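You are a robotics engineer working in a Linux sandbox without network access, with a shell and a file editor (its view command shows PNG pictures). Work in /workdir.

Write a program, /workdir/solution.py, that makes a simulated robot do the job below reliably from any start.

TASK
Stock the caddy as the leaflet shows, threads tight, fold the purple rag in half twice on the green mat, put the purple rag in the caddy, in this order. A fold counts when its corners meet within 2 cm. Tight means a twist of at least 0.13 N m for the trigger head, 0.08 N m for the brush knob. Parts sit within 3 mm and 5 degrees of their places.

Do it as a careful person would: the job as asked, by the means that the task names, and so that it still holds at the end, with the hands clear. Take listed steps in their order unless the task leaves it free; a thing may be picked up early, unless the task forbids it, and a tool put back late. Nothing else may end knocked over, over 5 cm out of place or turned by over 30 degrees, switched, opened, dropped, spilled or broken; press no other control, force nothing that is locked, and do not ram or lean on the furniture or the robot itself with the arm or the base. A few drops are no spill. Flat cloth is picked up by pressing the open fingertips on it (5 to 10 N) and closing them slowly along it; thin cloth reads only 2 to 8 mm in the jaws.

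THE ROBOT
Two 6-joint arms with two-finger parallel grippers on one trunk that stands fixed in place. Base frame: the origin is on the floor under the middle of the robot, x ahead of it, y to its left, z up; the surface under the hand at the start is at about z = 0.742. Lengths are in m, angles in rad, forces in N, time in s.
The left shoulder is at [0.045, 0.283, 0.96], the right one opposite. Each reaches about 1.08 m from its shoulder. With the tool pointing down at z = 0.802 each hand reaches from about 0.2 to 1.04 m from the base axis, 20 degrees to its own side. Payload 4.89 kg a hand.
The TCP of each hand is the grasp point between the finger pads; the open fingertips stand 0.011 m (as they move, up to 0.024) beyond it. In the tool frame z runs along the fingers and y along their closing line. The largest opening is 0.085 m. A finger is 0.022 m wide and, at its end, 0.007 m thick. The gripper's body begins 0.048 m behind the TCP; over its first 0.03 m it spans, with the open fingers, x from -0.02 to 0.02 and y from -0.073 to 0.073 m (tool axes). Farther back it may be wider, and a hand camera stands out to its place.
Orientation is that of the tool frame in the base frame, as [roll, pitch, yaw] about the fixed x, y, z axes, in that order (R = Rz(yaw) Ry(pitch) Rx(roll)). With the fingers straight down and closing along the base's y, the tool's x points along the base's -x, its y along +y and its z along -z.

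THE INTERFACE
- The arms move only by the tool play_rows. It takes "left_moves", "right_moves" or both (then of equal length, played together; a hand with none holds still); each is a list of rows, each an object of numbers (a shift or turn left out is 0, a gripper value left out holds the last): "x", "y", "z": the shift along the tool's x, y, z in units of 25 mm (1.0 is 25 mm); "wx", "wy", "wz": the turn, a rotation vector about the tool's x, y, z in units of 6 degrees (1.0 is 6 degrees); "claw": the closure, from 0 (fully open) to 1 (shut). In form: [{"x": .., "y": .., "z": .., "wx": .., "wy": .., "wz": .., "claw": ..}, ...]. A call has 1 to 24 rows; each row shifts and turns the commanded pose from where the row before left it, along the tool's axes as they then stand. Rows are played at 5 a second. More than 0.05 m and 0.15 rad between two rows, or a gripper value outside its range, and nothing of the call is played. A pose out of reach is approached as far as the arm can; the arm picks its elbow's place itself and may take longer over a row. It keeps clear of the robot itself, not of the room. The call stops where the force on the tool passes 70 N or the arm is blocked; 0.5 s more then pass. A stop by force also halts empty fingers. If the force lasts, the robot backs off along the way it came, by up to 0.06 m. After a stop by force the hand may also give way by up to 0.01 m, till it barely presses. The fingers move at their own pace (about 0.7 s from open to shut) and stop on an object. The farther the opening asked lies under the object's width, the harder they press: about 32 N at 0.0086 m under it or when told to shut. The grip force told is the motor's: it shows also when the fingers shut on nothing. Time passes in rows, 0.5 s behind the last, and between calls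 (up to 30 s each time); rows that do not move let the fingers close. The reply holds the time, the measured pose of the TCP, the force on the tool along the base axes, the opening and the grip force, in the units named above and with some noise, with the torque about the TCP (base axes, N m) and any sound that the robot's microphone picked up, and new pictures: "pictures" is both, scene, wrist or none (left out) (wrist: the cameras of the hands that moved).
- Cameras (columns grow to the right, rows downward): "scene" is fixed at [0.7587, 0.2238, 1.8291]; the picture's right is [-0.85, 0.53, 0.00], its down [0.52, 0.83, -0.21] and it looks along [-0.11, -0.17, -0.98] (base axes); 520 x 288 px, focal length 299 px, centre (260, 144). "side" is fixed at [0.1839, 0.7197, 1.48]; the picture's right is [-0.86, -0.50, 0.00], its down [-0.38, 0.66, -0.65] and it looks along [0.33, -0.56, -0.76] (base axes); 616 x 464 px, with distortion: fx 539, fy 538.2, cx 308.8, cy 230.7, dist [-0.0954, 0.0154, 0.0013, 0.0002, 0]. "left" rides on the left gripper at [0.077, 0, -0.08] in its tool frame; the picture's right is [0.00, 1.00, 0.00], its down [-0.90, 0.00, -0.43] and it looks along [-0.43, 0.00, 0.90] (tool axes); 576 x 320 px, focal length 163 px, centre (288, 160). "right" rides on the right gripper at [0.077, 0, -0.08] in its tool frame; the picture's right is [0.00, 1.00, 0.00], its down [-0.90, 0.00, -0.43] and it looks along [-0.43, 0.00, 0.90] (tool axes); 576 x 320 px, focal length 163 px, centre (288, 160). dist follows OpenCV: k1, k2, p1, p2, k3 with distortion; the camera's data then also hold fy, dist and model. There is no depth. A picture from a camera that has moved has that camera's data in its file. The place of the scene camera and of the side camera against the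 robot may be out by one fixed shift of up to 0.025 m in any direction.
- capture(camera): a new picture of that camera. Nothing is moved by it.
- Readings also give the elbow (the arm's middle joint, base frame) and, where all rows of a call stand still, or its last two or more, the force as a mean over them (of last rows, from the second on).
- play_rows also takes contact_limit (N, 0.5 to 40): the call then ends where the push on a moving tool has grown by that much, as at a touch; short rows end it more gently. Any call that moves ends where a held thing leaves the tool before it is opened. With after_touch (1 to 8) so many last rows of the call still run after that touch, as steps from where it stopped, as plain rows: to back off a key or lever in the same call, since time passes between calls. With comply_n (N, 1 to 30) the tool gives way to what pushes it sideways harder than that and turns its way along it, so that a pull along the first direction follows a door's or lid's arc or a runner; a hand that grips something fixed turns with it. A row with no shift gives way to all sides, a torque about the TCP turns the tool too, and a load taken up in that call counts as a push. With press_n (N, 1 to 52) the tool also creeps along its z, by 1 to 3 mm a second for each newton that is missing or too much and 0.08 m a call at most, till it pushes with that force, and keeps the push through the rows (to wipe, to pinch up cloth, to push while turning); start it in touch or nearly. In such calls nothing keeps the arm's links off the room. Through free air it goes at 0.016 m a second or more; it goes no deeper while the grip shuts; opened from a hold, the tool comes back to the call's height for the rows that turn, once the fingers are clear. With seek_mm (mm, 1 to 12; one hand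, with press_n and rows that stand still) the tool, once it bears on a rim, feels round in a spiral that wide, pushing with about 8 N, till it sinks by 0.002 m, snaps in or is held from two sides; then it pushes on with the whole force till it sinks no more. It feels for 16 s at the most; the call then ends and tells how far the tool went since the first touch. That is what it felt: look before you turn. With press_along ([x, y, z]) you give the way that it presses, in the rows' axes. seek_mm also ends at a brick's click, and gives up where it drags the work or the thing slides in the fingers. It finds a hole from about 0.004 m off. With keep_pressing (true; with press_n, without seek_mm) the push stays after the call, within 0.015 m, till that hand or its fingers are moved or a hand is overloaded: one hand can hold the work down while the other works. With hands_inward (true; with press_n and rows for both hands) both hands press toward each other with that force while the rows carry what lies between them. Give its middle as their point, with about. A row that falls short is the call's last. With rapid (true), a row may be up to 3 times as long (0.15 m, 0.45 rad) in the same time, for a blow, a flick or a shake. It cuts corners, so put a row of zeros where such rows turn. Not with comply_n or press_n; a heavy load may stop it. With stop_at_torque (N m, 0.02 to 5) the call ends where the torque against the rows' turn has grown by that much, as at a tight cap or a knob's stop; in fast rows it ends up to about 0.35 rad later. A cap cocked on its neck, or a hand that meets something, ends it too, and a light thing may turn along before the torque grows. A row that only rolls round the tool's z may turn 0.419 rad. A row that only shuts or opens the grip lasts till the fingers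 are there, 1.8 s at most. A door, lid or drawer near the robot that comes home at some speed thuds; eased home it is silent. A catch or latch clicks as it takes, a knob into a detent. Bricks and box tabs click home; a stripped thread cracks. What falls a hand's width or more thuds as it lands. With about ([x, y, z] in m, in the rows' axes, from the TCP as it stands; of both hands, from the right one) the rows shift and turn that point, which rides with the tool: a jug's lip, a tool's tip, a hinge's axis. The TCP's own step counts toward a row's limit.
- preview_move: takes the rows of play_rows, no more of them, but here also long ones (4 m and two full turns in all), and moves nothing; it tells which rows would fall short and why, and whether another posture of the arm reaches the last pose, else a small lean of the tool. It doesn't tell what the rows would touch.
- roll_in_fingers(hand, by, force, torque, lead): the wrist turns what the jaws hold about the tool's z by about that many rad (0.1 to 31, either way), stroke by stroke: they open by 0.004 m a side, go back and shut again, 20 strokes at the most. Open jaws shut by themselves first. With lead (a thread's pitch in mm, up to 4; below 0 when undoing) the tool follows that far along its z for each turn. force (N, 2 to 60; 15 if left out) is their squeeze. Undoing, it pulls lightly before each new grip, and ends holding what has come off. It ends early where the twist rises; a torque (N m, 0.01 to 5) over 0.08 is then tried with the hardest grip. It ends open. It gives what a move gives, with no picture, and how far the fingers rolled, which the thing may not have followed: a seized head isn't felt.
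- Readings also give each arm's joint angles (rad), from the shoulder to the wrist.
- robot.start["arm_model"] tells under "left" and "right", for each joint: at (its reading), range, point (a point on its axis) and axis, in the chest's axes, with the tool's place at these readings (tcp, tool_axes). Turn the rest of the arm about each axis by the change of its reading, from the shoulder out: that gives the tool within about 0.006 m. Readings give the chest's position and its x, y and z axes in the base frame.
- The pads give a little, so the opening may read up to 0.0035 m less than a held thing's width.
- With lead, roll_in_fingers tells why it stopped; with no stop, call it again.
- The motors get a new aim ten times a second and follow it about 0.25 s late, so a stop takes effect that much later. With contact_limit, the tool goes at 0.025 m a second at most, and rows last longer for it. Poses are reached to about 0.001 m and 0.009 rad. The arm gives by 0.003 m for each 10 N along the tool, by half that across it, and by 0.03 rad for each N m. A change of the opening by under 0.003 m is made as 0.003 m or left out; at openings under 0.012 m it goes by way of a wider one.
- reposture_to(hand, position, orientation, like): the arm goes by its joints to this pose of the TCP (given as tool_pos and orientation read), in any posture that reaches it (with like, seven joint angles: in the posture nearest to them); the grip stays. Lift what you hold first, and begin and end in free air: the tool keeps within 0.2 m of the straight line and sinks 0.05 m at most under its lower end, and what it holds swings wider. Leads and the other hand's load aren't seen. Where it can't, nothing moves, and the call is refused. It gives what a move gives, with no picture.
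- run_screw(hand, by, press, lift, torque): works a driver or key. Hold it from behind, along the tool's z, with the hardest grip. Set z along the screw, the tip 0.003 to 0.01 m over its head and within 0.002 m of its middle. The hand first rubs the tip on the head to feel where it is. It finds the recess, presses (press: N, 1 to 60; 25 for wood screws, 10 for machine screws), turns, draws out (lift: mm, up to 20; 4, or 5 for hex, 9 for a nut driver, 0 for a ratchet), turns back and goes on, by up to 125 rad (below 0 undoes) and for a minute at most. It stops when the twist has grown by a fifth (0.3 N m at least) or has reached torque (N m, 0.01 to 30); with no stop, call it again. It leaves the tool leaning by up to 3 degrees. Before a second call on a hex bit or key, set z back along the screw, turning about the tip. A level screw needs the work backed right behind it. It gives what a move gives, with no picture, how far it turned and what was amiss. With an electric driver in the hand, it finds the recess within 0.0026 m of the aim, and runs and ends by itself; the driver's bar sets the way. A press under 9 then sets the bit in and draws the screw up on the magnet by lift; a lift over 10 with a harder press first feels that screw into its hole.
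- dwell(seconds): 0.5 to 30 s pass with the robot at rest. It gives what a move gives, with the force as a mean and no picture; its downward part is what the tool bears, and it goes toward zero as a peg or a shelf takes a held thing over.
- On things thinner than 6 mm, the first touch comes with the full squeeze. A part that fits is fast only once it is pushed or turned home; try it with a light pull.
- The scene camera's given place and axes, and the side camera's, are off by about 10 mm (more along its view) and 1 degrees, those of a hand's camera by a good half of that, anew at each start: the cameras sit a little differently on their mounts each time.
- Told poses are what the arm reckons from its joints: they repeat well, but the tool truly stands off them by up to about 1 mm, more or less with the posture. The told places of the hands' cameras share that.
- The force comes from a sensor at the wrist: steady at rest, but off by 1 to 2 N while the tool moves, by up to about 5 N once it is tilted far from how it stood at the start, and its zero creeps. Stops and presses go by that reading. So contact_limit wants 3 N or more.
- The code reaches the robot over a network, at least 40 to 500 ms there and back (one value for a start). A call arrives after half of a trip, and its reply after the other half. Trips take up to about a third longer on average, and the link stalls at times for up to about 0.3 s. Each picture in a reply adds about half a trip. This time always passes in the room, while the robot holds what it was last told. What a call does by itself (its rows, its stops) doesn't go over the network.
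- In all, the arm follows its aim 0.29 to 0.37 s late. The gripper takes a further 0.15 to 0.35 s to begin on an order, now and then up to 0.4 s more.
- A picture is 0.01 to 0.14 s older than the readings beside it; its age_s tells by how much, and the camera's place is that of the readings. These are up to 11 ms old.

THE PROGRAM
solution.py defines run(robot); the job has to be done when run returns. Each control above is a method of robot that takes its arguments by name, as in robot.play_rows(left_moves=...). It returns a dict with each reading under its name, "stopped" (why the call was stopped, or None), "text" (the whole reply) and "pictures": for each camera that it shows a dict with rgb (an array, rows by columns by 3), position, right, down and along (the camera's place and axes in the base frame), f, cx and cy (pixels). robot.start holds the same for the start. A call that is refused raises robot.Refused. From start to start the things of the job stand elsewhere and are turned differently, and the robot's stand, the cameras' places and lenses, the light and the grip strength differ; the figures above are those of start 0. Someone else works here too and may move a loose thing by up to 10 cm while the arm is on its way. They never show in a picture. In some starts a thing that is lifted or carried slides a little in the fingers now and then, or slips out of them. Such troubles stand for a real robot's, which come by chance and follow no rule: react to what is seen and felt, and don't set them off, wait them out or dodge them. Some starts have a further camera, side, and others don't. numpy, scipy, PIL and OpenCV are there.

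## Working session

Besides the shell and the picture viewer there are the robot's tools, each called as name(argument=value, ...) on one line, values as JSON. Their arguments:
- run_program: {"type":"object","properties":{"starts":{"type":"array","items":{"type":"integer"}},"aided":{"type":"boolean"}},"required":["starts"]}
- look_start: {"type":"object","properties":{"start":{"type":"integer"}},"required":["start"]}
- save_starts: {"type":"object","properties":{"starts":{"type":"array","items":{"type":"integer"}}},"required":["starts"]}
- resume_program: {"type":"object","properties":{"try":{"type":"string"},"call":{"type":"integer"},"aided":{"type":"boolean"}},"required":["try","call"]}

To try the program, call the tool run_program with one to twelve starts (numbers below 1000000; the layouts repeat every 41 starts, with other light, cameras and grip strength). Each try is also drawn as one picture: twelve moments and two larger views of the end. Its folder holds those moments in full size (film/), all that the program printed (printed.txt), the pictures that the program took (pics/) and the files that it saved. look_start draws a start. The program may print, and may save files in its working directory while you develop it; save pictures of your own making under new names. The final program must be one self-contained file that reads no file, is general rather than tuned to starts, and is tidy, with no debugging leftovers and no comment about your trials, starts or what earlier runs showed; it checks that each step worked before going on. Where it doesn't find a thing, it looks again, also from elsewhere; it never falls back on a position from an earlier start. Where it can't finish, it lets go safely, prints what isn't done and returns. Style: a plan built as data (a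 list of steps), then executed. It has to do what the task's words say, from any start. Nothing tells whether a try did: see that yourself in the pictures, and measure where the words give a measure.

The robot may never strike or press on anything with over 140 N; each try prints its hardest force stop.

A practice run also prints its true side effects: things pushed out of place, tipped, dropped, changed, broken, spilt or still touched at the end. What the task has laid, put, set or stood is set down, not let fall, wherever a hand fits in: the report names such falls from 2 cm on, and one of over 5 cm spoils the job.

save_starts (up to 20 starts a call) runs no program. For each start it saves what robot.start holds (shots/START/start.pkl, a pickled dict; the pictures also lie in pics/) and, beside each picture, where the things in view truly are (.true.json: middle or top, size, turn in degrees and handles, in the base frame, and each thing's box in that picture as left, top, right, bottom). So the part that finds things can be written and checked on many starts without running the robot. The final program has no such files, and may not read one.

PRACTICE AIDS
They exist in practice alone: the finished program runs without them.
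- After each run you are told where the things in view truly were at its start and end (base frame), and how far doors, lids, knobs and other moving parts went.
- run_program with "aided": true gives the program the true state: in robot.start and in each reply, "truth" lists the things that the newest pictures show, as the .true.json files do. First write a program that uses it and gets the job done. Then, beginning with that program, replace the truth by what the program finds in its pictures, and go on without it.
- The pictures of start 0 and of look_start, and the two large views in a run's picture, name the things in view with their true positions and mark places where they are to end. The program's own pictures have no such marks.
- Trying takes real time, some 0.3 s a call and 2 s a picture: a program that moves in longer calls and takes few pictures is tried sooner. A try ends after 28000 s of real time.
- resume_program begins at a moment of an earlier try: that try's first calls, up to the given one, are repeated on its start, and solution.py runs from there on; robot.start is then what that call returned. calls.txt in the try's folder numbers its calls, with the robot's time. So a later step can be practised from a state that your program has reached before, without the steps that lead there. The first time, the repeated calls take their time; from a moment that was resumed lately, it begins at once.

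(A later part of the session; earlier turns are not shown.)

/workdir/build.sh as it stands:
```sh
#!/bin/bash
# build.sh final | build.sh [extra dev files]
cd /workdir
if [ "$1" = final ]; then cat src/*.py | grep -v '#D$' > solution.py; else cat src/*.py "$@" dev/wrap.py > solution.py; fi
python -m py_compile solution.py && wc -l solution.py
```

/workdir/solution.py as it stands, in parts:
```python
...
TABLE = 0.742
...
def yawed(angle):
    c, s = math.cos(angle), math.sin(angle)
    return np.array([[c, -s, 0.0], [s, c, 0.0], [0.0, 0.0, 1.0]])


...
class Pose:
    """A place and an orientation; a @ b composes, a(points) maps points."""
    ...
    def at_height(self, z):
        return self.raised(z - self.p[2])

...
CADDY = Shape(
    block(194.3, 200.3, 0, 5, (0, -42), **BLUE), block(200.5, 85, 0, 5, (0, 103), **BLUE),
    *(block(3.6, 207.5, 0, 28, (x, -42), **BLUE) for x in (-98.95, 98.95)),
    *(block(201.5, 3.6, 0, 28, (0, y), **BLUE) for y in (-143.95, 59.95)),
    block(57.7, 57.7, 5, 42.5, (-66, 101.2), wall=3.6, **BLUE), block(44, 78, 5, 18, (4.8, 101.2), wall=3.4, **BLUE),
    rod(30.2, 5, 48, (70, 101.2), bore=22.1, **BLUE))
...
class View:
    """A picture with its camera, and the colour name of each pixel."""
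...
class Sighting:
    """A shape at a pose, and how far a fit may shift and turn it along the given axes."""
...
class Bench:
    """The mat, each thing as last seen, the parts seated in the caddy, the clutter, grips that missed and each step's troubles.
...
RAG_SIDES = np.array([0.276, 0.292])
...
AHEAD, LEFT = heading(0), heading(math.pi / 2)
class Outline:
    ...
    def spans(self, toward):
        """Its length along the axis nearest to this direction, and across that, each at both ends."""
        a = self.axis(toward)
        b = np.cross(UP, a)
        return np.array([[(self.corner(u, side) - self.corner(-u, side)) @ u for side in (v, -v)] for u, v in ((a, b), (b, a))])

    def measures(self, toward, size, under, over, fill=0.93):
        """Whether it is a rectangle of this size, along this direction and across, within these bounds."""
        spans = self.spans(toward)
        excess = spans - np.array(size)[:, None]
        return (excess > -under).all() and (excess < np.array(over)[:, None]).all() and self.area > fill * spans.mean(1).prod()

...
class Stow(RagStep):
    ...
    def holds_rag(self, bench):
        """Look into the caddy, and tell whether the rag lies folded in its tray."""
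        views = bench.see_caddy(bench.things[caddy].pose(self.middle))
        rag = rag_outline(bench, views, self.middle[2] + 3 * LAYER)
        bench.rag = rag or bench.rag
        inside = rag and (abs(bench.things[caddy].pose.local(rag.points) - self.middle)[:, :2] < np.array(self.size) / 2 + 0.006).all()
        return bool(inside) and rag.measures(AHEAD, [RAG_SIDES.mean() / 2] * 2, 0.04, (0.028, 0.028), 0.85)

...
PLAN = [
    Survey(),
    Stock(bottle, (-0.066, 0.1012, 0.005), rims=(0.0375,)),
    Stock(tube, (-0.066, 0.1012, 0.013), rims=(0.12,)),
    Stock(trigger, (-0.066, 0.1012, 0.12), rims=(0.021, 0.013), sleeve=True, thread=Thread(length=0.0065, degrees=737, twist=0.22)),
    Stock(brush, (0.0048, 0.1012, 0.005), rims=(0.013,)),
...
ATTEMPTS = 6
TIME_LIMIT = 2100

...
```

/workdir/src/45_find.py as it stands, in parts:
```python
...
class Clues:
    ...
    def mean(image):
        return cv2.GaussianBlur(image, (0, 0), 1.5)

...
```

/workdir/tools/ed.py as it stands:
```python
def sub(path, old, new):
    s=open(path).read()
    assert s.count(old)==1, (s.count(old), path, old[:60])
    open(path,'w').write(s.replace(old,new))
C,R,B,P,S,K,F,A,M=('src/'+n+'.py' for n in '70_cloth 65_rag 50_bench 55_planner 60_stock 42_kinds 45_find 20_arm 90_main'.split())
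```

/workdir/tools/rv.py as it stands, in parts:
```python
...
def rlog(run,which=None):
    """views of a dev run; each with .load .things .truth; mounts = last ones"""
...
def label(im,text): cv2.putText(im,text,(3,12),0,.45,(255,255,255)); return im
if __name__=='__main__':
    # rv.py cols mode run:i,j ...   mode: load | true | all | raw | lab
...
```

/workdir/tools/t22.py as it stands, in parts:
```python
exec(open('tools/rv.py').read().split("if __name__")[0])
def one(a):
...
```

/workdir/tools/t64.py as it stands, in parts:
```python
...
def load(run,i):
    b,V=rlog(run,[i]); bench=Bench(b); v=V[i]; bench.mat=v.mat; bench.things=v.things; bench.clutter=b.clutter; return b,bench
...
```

View /workdir/runs/039_start610/film.png

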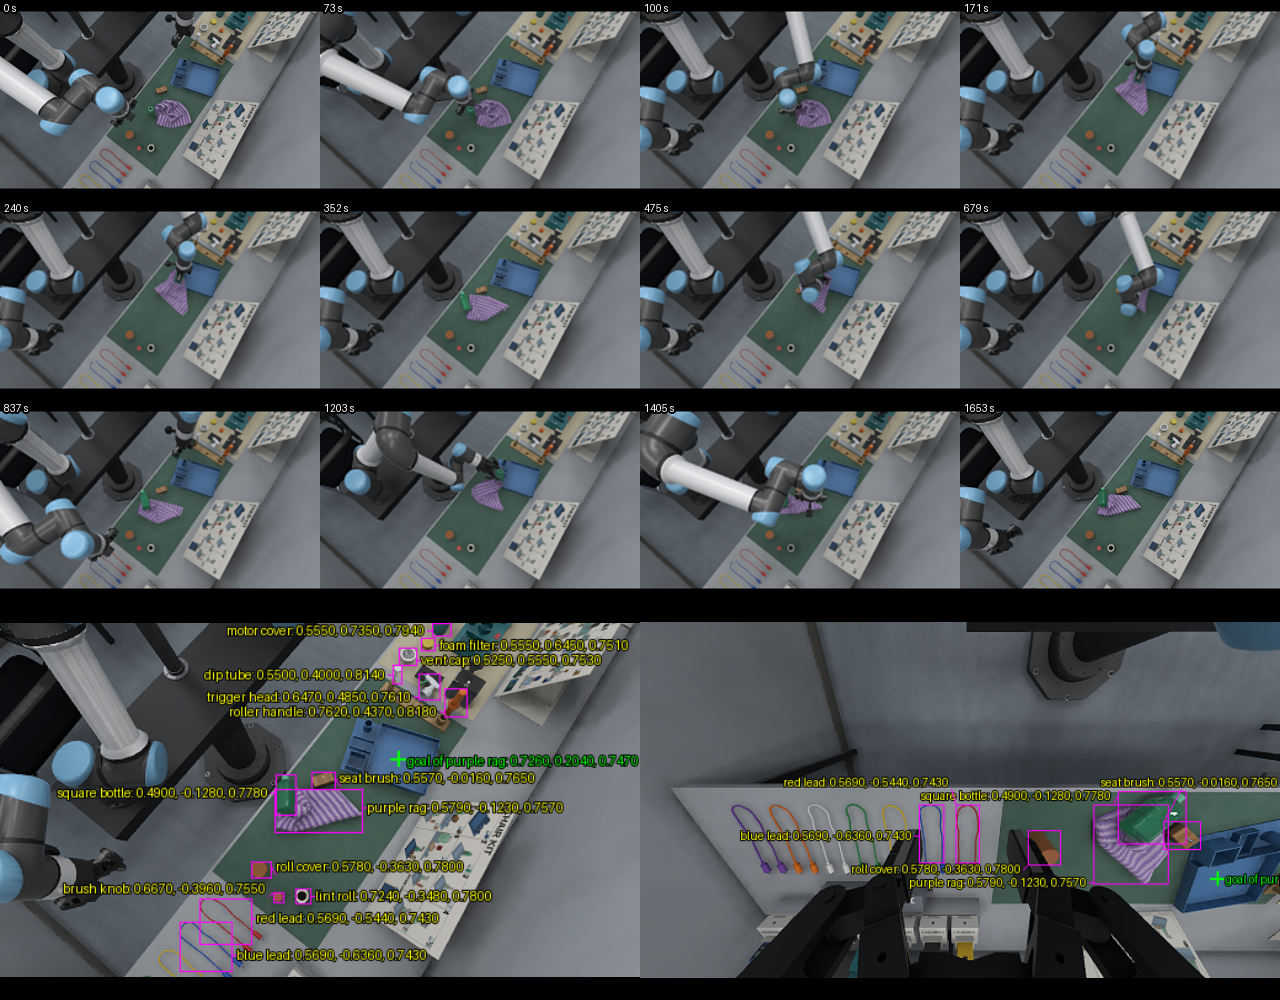

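```bash
cd /workdir && cat src/60_stock.py
```

```text
# ---------------------------------------------------------------- stocking the caddy

PICKS = 6
LAST_BIT = 1.0


@dataclass
class Thread:
    """A right-handed thread: its length, the turn in degrees that takes it home, and a twist at which it is surely tight."""
    length: float
    degrees: float
    twist: float


@dataclass
class Stock:
    """A step of the leaflet: a part, and where its foot ends in the caddy.

    Rims are the heights above that end at which it can land if it is off its line, the highest first.
    A sleeve goes over its seat and not into it.
    """
    kind: Kind
    foot: tuple
    rims: tuple
    sleeve: bool = False
    thread: Thread = None

    def __str__(self):
        return f"{'screw on' if self.thread else 'put in'} the {self.kind.name}"

    @property
    def place(self):
        return Pose(self.foot)

    @property
    def entry(self):
        return self.rims[0]

    def twists(self):
        """The turns about its axis with which the part may be set in, so that it ends as the leaflet shows."""
        return [Pose(R=yawed(math.radians(self.thread.degrees))) @ twist if self.thread else twist for twist in self.kind.alike()]

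    def is_lodged(self, bench):
        """Whether the part was last seen in its seat, or on its thread."""
        pose = (bench.things[caddy].pose @ self.place).inverse() @ bench.things[self.kind].pose
        return norm(pose.p[:2]) < 0.005 and pose.tilt < 0.12 and abs(pose.p[2]) < 0.004 + (self.thread.length if self.thread else 0.0)

    def do(self, bench):
        bench.examine(self.kind)
        if self.thread or not self.is_lodged(bench):
            self.fit_in(bench)
        place = Pose(self.foot, yawed((bench.things[caddy].pose.inverse() @ bench.things[self.kind].pose).yaw))
        if not bench.is_seated(self.kind, place):
            raise Trouble(f"the {self.kind.name} isn't at its place")
        bench.seated[self.kind] = place

    def next_carry(self, bench, picks):
        """The way to move the part or, where it is hemmed in, a loose neighbour; where all is too narrow, the hand may brush things."""
        def distance(kind):
            return norm((bench.things[kind].middle - bench.things[self.kind].middle)[:2])

        loose = [kind for kind in PARTS if kind in bench.things and kind not in bench.seated and distance(kind) < 0.11]
        margins = (-1.5 * MM,) if picks and bench.things[self.kind].pose.tilt < 0.1 else (MM, -1.5 * MM)
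        for margin, kind in itertools.product(margins, sorted(loose, key=distance)):
            carry = choose_carry(bench, self, kind, margin)
            if carry:
                return carry
        raise Trouble(f"no hand can get at the {self.kind.name}")

    def fit_in(self, bench):
        """Take the part to its seat, by way of the table where it has to be stood up or handed on, and drive it home."""
        for pick in range(PICKS):
            carry, lodged = self.next_carry(bench, pick), self.is_lodged(bench)
            trace("carry", carry)  #D
            arm = carry.arm
            if take(bench, carry):
                if carry.home:
                    break
                set_down(bench, arm, carry.end)
            bench.examine(self.kind)
        else:
            raise Trouble(f"the {self.kind.name} doesn't come within reach of its place")
        if not lodged:
            insert(bench, arm, self, bring_over(bench, arm, self, carry.end))
        if self.thread:
            arm.load.origin = None
            tighten(bench, arm, self, carry.grip, lodged)
        let_go(bench, arm)

    def recover(self, bench):
        """Put down what is still held, and see afresh where everything is; a part that is nowhere may be under the rag."""
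        free_hands(bench)
        bench.things.setdefault(self.kind, Sighting(self.kind.shape, bench.things[caddy].pose @ self.place))
        bench.take_stock(bench.tour())
        if self.kind not in bench.things:
            move_rag_aside(bench)
            views = bench.tour()
            bench.take_stock(views)
            bench.see_the_rest(views)


def take(bench, carry):
    """Come up to a part, see that it is still there, and grip it."""
    kind, arm, grip = carry.kind, carry.arm, carry.grip
    bench.body.park(bench.body.other(arm))
    arm.set_opening(grip.opening)
    goal, known = carry.start @ grip.pose, bench.things[kind].pose
    overlap = carry.start(kind.shape.vertices)[:, 2].max() - goal(gripper_shape(grip.opening).vertices)[:, 2].min()
    before = arm.kin.pulled_in(goal.shifted(goal.axis * (overlap + 0.012) / goal.axis[2]))
    arm.travel(before)
    if not bench.shows(arm.look(), kind):
        if kind.gap(bench.examine(kind).pose, known) > 0.005:
            return False
        bench.body.park(bench.body.other(arm))
        arm.travel(before)
    asked = max(0.0, grip.width - kind.squeeze)
    least = max(grip.width - 0.005, asked + 0.0012)
    if arm.move(goal, step=0.005, contact_limit=6) or norm(arm.pose.p - goal.p) < 0.001:
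        arm.set_opening(asked)
    trace("take", (goal.local(arm.pose.p) * 1000).round(1), arm.opening, grip.width)  #D
    if not least < arm.opening < grip.width + 0.003:
        bench.misses.append(goal)
        arm.set_opening(grip.opening)
        arm.move(before, step=0.02)
        return False
    held = grip.pose.inverse().shifted(-goal.local(arm.pose.p) * [1, 0, 1])
    arm.load = Load(kind.name, least - 0.0005, kind, held, carry.start)
    del bench.things[kind]
    return True


def let_go(bench, arm):
    """Note where the part is, open a little, and draw the fingers back along themselves."""
    kind = arm.load.kind
    bench.things[kind], arm.load = Sighting(kind.shape, arm.held), None
    arm.set_opening(arm.opening + RELEASE + 0.002)
    arm.move(arm.kin.pulled_in(arm.pose.shifted(-0.04 * arm.pose.axis)), step=0.02)


def set_down(bench, arm, end):
    """Set the held part down at this pose, till it is felt to rest there."""
    arm.travel(arm.holding(end.raised(0.018)))
    arm.move(arm.holding(end.raised(-0.008)), step=0.003, contact_limit=4)
    trace("set down at", round((arm.held.p[2] - end.p[2]) * 1000, 1))  #D
    let_go(bench, arm)


def free_hands(bench):
    """Put a held part back where it came from, or leave it on its thread; lay held cloth down."""
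    for arm in bench.body.arms:
        if arm.load and arm.load.origin:
            set_down(bench, arm, arm.load.origin)
        elif arm.load and arm.load.kind:
            let_go(bench, arm)
        elif arm.load:
            drape(bench, arm)


def bring_over(bench, arm, step, end):
    """Bring the held part over its seat, and see that the caddy hasn't moved; gives the part's pose when home."""
    place = bench.things[caddy].pose.inverse() @ end
    for _ in range(3):
        end = bench.things[caddy].pose @ place
        if not arm.kin.reaches(arm.holding(end.raised(step.entry + 0.016))):
            break
        arm.travel(arm.holding(end.raised(step.entry + 0.016)))
        view = arm.look()
        trace("in hand", arm)  #D
        if not bench.caddy_moved(view.without_load()):
            return end
    raise Trouble("the caddy has been moved")


def insert(bench, arm, step, end):
    """Lower the held part into its seat; where it lands on a rim, feel on which side, and try again a little off that.

    Every third time it feels round the rim in a spiral. A part that keeps sticking well under the lowest rim is left to settle.
    """
    thread = step.thread.length if step.thread else 0.0
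    bottom, inside = end.p[2] + thread, step.rims[-1] - thread - 0.0015
    slow_at = np.array([thread, *step.rims]) + end.p[2]
    random, down = np.random.default_rng(len(bench.misses)), (-arm.pose.R[2]).tolist()
    if norm((arm.held.p - end.p)[:2]) > 0.0004:
        arm.move(arm.holding(end.at_height(arm.held.p[2])))
    arm.rest(3)
    free_force, free_moment = arm.force, arm.moment
    for landing in range(14):
        heights, enough = [arm.held.p[2]], min(inside, 0.014 if landing and inside > 0.03 else 0.006)
        while heights[-1] > bottom - 0.004:
            heights.append(heights[-1] - (0.0018 if abs(slow_at - heights[-1]).min() < 0.006 else 0.0045))
        arm.play(arm.rows([arm.pose.raised(height - heights[0]) for height in heights[1:]]), contact_limit=4)
        trace("  peck left %.1f" % ((arm.held.p[2] - bottom) * 1000), "at", (end.local(arm.held.p) * 1000).round(1)[:2])  #D
        if arm.held.p[2] - bottom < enough:
            return
        arm.rest(8, press_n=6, press_along=down)
        force = arm.force - free_force
        moment = arm.moment - free_moment - np.cross(arm.held.p - arm.pose.p, force)
        trace("     press left %.1f" % ((arm.held.p[2] - bottom) * 1000), force.round(1), "rim", (np.cross(UP, moment) / max(force[2], 1) @ end.R * 1000).round(0)[:2], arm.opening)  #D
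        landed = arm.pose
        if force[2] > 2 and landing % 3 == 1:
            arm.rest(3, press_n=8, press_along=down, seek_mm=5)
            trace("     seek left %.1f" % ((arm.held.p[2] - bottom) * 1000), "at", (end.local(arm.held.p) * 1000).round(1)[:2], arm.force.round(1), bench.body.readings["stopped"], [l for l in bench.body.readings["text"].split("\n") if "seek" in l or "felt" in l or "touch" in l])  #D
        if arm.held.p[2] - bottom < enough:
            return
        if force[2] > 2 and arm.pose.p[2] > landed.p[2] - 0.003:
            aside = (0.0011 if step.sleeve else -0.0011) * unit(np.cross(UP, moment)) + 0.0004 * random.normal(size=3) * [1, 1, 0]
            arm.move(arm.pose.raised(0.004), landed.raised(0.004).shifted(aside))
    bench.misses.append(arm.pose)
    if step.kind.closed_end and bench.troubles[str(step)]:
        # It may be meeting its seat with the closed end.
        arm.load.pose, arm.load.origin = (pose @ end_for_end(step.kind.shape) for pose in (arm.load.pose, arm.load.origin))
    raise Trouble(f"the {step.kind.name} doesn't go into its place")


def screwing(arm, angles):
    """The rows that turn the held part clockwise about the vertical, through these angles from where it is."""
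    return arm.rows([arm.pose.turned(yawed(-angle), arm.held.p) for angle in angles])


def holds_against(arm, twist):
    """Turn on by small steps, and tell whether the part comes to hold against this twist, or nearly so while the fingers slide."""
    most, row = 0.0, screwing(arm, [0.0125])
    for _ in range(14):
        arm.play(row)
        most = max(most, (arm.moment - np.cross(arm.held.p - arm.pose.p, arm.force))[2])
        if most >= twist:
            break
    trace("    firm", _, most)  #D
    return most >= 0.78 * twist


def tighten(bench, arm, step, grip, begun):
    """Screw the held part down, stroke by stroke and slowly toward the end, till the twist tells that it is tight.

    Where that comes before the thread's whole turn, it has to come again at once with a new grip.
    """
    thread, room, begin, tool = step.thread, Room(bench, step.kind), arm.held, arm.pose
    home = (bench.things[caddy].pose @ step.place).p[2]
    whole, down = math.radians(thread.degrees), (-tool.R[2]).tolist()
    ahead, behind = (room.clear_arc(arm, (tool @ grip.pose.inverse()).at_height(home), grip, way) for way in (1, -1))
    stroke = math.pi if step.kind.symmetry else min(ahead + behind, 4.0)
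    trace("arc", ahead, behind)  #D
    if not 0.4 < stroke <= ahead + behind:
        raise Trouble(f"there is no room to turn the {step.kind.name}")
    if step.kind.symmetry and not begun:
        # Let go for a moment, so that it settles square on its thread.
        take_anew(arm, [tool.raised(0.001)])
    angle, total, firm = 0.0, 0.0, False
    for _ in range(2 * int((whole + 2 * math.pi) / stroke) + 10):
        before, angles = arm.pose, [0.0]
        while angles[-1] < ahead - angle:
            angles.append(min(ahead - angle, angles[-1] + (0.04 if begun or total + angles[-1] > whole - LAST_BIT else 0.14)))
        ran = len(angles) < 2 or arm.play(screwing(arm, angles[1:]), press_n=4, press_along=down, stop_at_torque=0.6 * thread.twist)
        trace("  stroke", ran, "total %.0f" % math.degrees(total + (before.yaw - arm.pose.yaw + 0.5) % (2 * math.pi) - 0.5), "z %.1f" % ((arm.held.p[2] - TABLE) * 1000), arm.force, arm.moment, arm.opening)  #D
        firm, was_firm = (not ran or total > whole) and holds_against(arm, thread.twist), firm
        gone = (before.yaw - arm.pose.yaw + 0.5) % (2 * math.pi) - 0.5
        angle, total = angle + gone, total + gone
        if firm and (total > whole - 0.3 or was_firm and gone < 0.5):
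            return
        if total > whole + 4 * math.pi:
            break
        if ran or firm:
            reached, angle = angle, angle - stroke * ran if step.kind.symmetry else ahead - stroke
            sunk = min(begin.p[2] - home, thread.length * total / whole)
            take_anew(arm, [tool.turned(yawed(-back), begin.p).raised(-sunk) for back in np.linspace(reached, angle, 5)[1:]])
    raise Trouble(f"the {step.kind.name} doesn't get tight")


def take_anew(arm, way):
    """Open, go back this way for a new stroke, and grip again; the fingers pass over a part that isn't round."""
    load, part, arm.load = arm.load, arm.held, None
    lift = 0.03 if load.kind.symmetry and len(way) > 1 else 0.0
    arm.set_opening(arm.opening + RELEASE + 0.002)
    arm.move(*(pose.raised(lift) for pose in (arm.pose, *way)))
    if lift and not arm.move(way[-1], step=0.005, contact_limit=8):
        raise Trouble(f"the fingers didn't get round the {load.name}")
    arm.set_opening(0)
    load.pose, arm.load = Pose(load.pose.p, arm.pose.R.T @ part.R), load
```

```bash
cd /workdir && export OMP_NUM_THREADS=1 && timeout 50 python3 - <<'E'
import glob,json,cv2,numpy as np
C={601:(0.584,0.235),607:(0.692,0.117),616:(0.671,0.246),619:(0.609,0.105)}; out=[]
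for s,c in C.items():
    got=[]; last=-99
    fs=sorted(glob.glob(f'runs/039_start{s}/pics/*.png'),key=lambda f:int(f.split('/')[-1].split('_')[0]))
    for k,f in enumerate(fs):
        if k<60 or not('left' in f or 'right' in f): continue
        j=json.load(open(f[:-3]+'json')); g=np.mgrid[-.14:.14:.001,-.14:.14:.001]; P=np.stack([c[0]+g[0],c[1]+g[1],0*g[0]+.759],-1)-j['position']
        z=P@j['along']; u=j['cx']+j['f']*(P@j['right'])/z; v=j['cy']+j['f']*(P@j['down'])/z
        if z.min()<.1 or np.hypot(j['position'][0]-c[0],j['position'][1]-c[1])>.25: continue
        im=cv2.remap(cv2.imread(f),u.astype('f4'),v.astype('f4'),1); m=im[90:190,90:190].reshape(-1,3).astype(float)
        if ((m[:,2]>m[:,1]+3)&(m[:,0]>m[:,1]+8)).mean()>.7 and len(got)<6:
            cv2.putText(im,'%d #%d'%(s,k),(3,14),0,.5,(0,255,255)); got.append(im)
    out.append(np.hstack(got+[np.zeros((280,280,3),'u1')]*(6-len(got))))
cv2.imwrite('view/a.png',cv2.resize(np.vstack(out),None,fx=.85,fy=.85))
E
```

```text
(no output)
```

View /workdir/view/a.png

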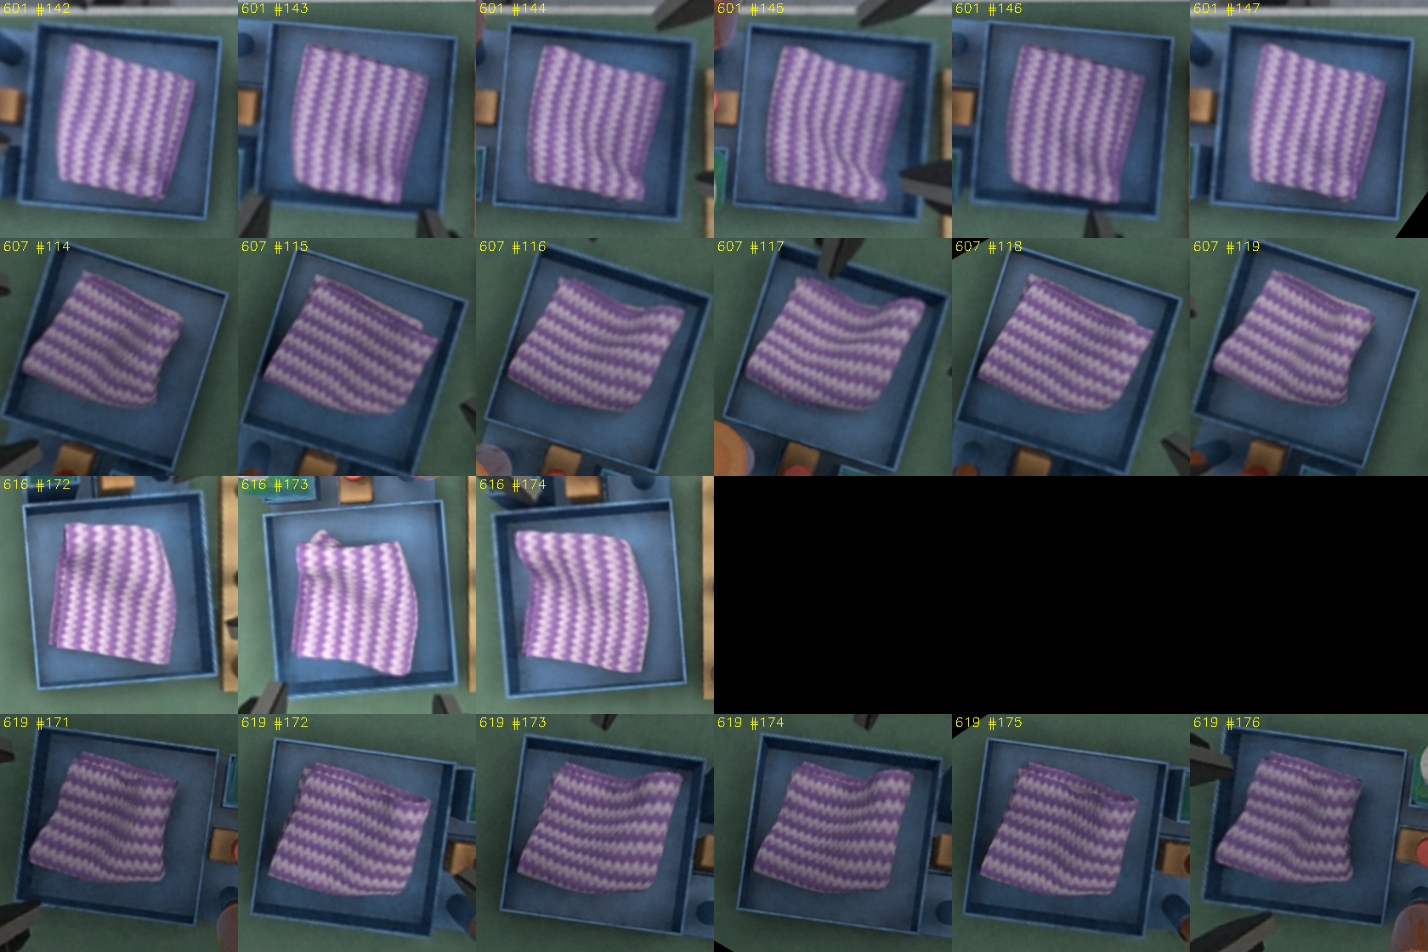

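```bash
cd /workdir && export OMP_NUM_THREADS=1 OPENBLAS_NUM_THREADS=1 && python3 - <<'E'
exec(open('tools/ed.py').read())
sub(C,'''< np.array(self.size) / 2 + 0.006).all()
        return bool(inside) and rag.measures(AHEAD, [RAG_SIDES.mean() / 2] * 2, 0.04, (0.028, 0.028), 0.85)''',
'''< np.array(self.size) / 2 + 0.01).all()
        return bool(inside) and 0.17 < rag.area / RAG_SIDES.prod() < 0.35''')
sub(C,'''tell whether the rag lies folded in its tray."""''','''tell whether the rag lies in its tray and covers about a quarter of its full size."""''')
sub(R,'''under, over, fill=0.93):''','''under, over):''')
sub(R,'''self.area > fill * spans''','''self.area > 0.93 * spans''')
sub(M,'TIME_LIMIT = 2100','TIME_LIMIT = 4500')
E
./build.sh final && diff bak/final_039.py solution.py; grep -n "measures(" solution.py | cut -c1-150
cat > tools/t67.py <<'E'
exec(open('tools/rv.py').read().split("if __name__")[0])
import json
b,V=rlog('038_start551',lambda i,e:True); v=V[max(V)]
class Pic(View):
    pass
bench=Bench(b); bench.mat=v.mat; bench.things=dict(v.things); last=[V[i] for i in sorted(V)[-3:]]
bench.see_caddy=lambda point:last
print('038/551 holds',PLAN[-1].holds_rag(bench),round(bench.rag.area/RAG_SIDES.prod(),3),flush=True)
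for s,c,yaw,m,ks in ((601,(0.58,0.193),175,(0.65,-0.01),(142,143,144)),(607,(0.732,0.104),-108,(0.7,-0.11),(114,115,116)),(619,(0.615,0.147),-8,(0.65,-0.06),(171,172,173))):
    fs=sorted(glob.glob(f'runs/039_start{s}/pics/*.png'),key=lambda f:int(f.split('/')[-1].split('_')[0])); views=[]
    for k in ks:
        pic={a:np.array(x) if isinstance(x,list) else x for a,x in json.load(open(fs[k][:-3]+'json')).items()}; pic['rgb']=cv2.imread(fs[k])[...,::-1].copy()
        arm=b.left if 'left' in fs[k] else b.right; arm.mount=Pose(); views.append(View(pic,arm))
    bench=Bench(b); bench.mat=Pose([*m,TABLE]); R=yawed(math.radians(yaw))
    bench.things={caddy:Sighting(CADDY,Pose(np.array([*c,0])-R@CADDY.middle,R).at_height(TABLE))}; bench.see_caddy=lambda point:views
    print(s,PLAN[-1].holds_rag(bench),bench.rag and (round(bench.rag.area/RAG_SIDES.prod(),3),(bench.rag.spans(AHEAD)*1000).round().ravel()),flush=True)
E
timeout 60 python3 tools/t67.py; ./build.sh final
```

```text
2452 solution.py
1846c1846
<     def measures(self, toward, size, under, over, fill=0.93):
---
>     def measures(self, toward, size, under, over):
1850c1850
<         return (excess > -under).all() and (excess < np.array(over)[:, None]).all() and self.area > fill * spans.mean(1).prod()
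---
>         return (excess > -under).all() and (excess < np.array(over)[:, None]).all() and self.area > 0.93 * spans.mean(1).prod()
2374c2374
<         """Look into the caddy, and tell whether the rag lies folded in its tray."""
---
>         """Look into the caddy, and tell whether the rag lies in its tray and covers about a quarter of its full size."""
2378,2379c2378,2379
<         inside = rag and (abs(bench.things[caddy].pose.local(rag.points) - self.middle)[:, :2] < np.array(self.size) / 2 + 0.006).all()
<         return bool(inside) and rag.measures(AHEAD, [RAG_SIDES.mean() / 2] * 2, 0.04, (0.028, 0.028), 0.85)
---
>         inside = rag and (abs(bench.things[caddy].pose.local(rag.points) - self.middle)[:, :2] < np.array(self.size) / 2 + 0.01).all()
>         return bool(inside) and 0.17 < rag.area / RAG_SIDES.prod() < 0.35
2424c2424
< TIME_LIMIT = 2100
---
> TIME_LIMIT = 4500
1846:    def measures(self, toward, size, under, over):
2155:        return any(rag.measures(AHEAD, size, 0.014 + slack, np.array([0.014, 0.014]) + slack) for size in (RAG_SIDES, RAG_SIDES[::-1]))
2157:    return rag.measures(toward, size, 0.01 + slack, np.array([0.0065, 0.011]) + slack)
038/551 holds True 0.26
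601 True (np.float64(0.306), array([162., 168., 145., 159.]))
607 True (np.float64(0.3), array([146., 145., 182., 163.]))
619 True (np.float64(0.319), array([160., 160., 180., 163.]))
2452 solution.py
```

```bash
cd /workdir && sed -i 's|RAG_SIDES.prod() < 0.35|RAG_SIDES.prod() < 0.38|' src/70_cloth.py && ./build.sh final && diff bak/final_039.py solution.py | grep -c '^>' ; grep -nE "trace|#D|dev_|truth|open\(" solution.py | head -3; cd /tmp && python3 -c "
import importlib.util as u,sys;s=u.spec_from_file_location('s','/workdir/solution.py');m=u.module_from_spec(s);sys.modules['s']=m;s.loader.exec_module(m);print('loads',[str(p) for p in m.PLAN][-2:],m.TIME_LIMIT)"
```

```text
2452 solution.py
6
loads ['fold the rag the second time', 'put the rag in the caddy'] 4500
```

View /workdir/runs/039_start613/film.png

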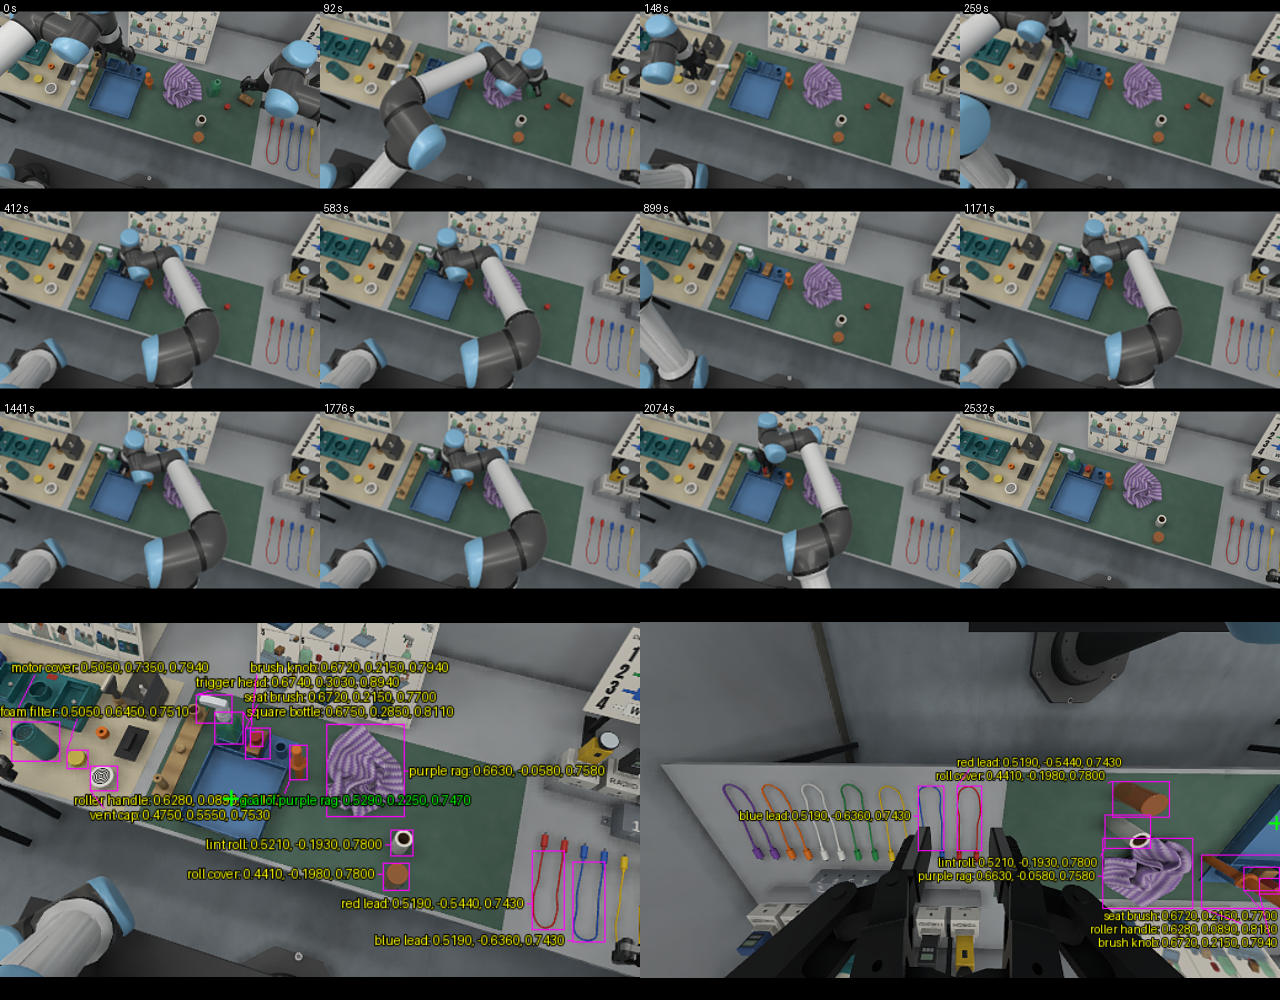

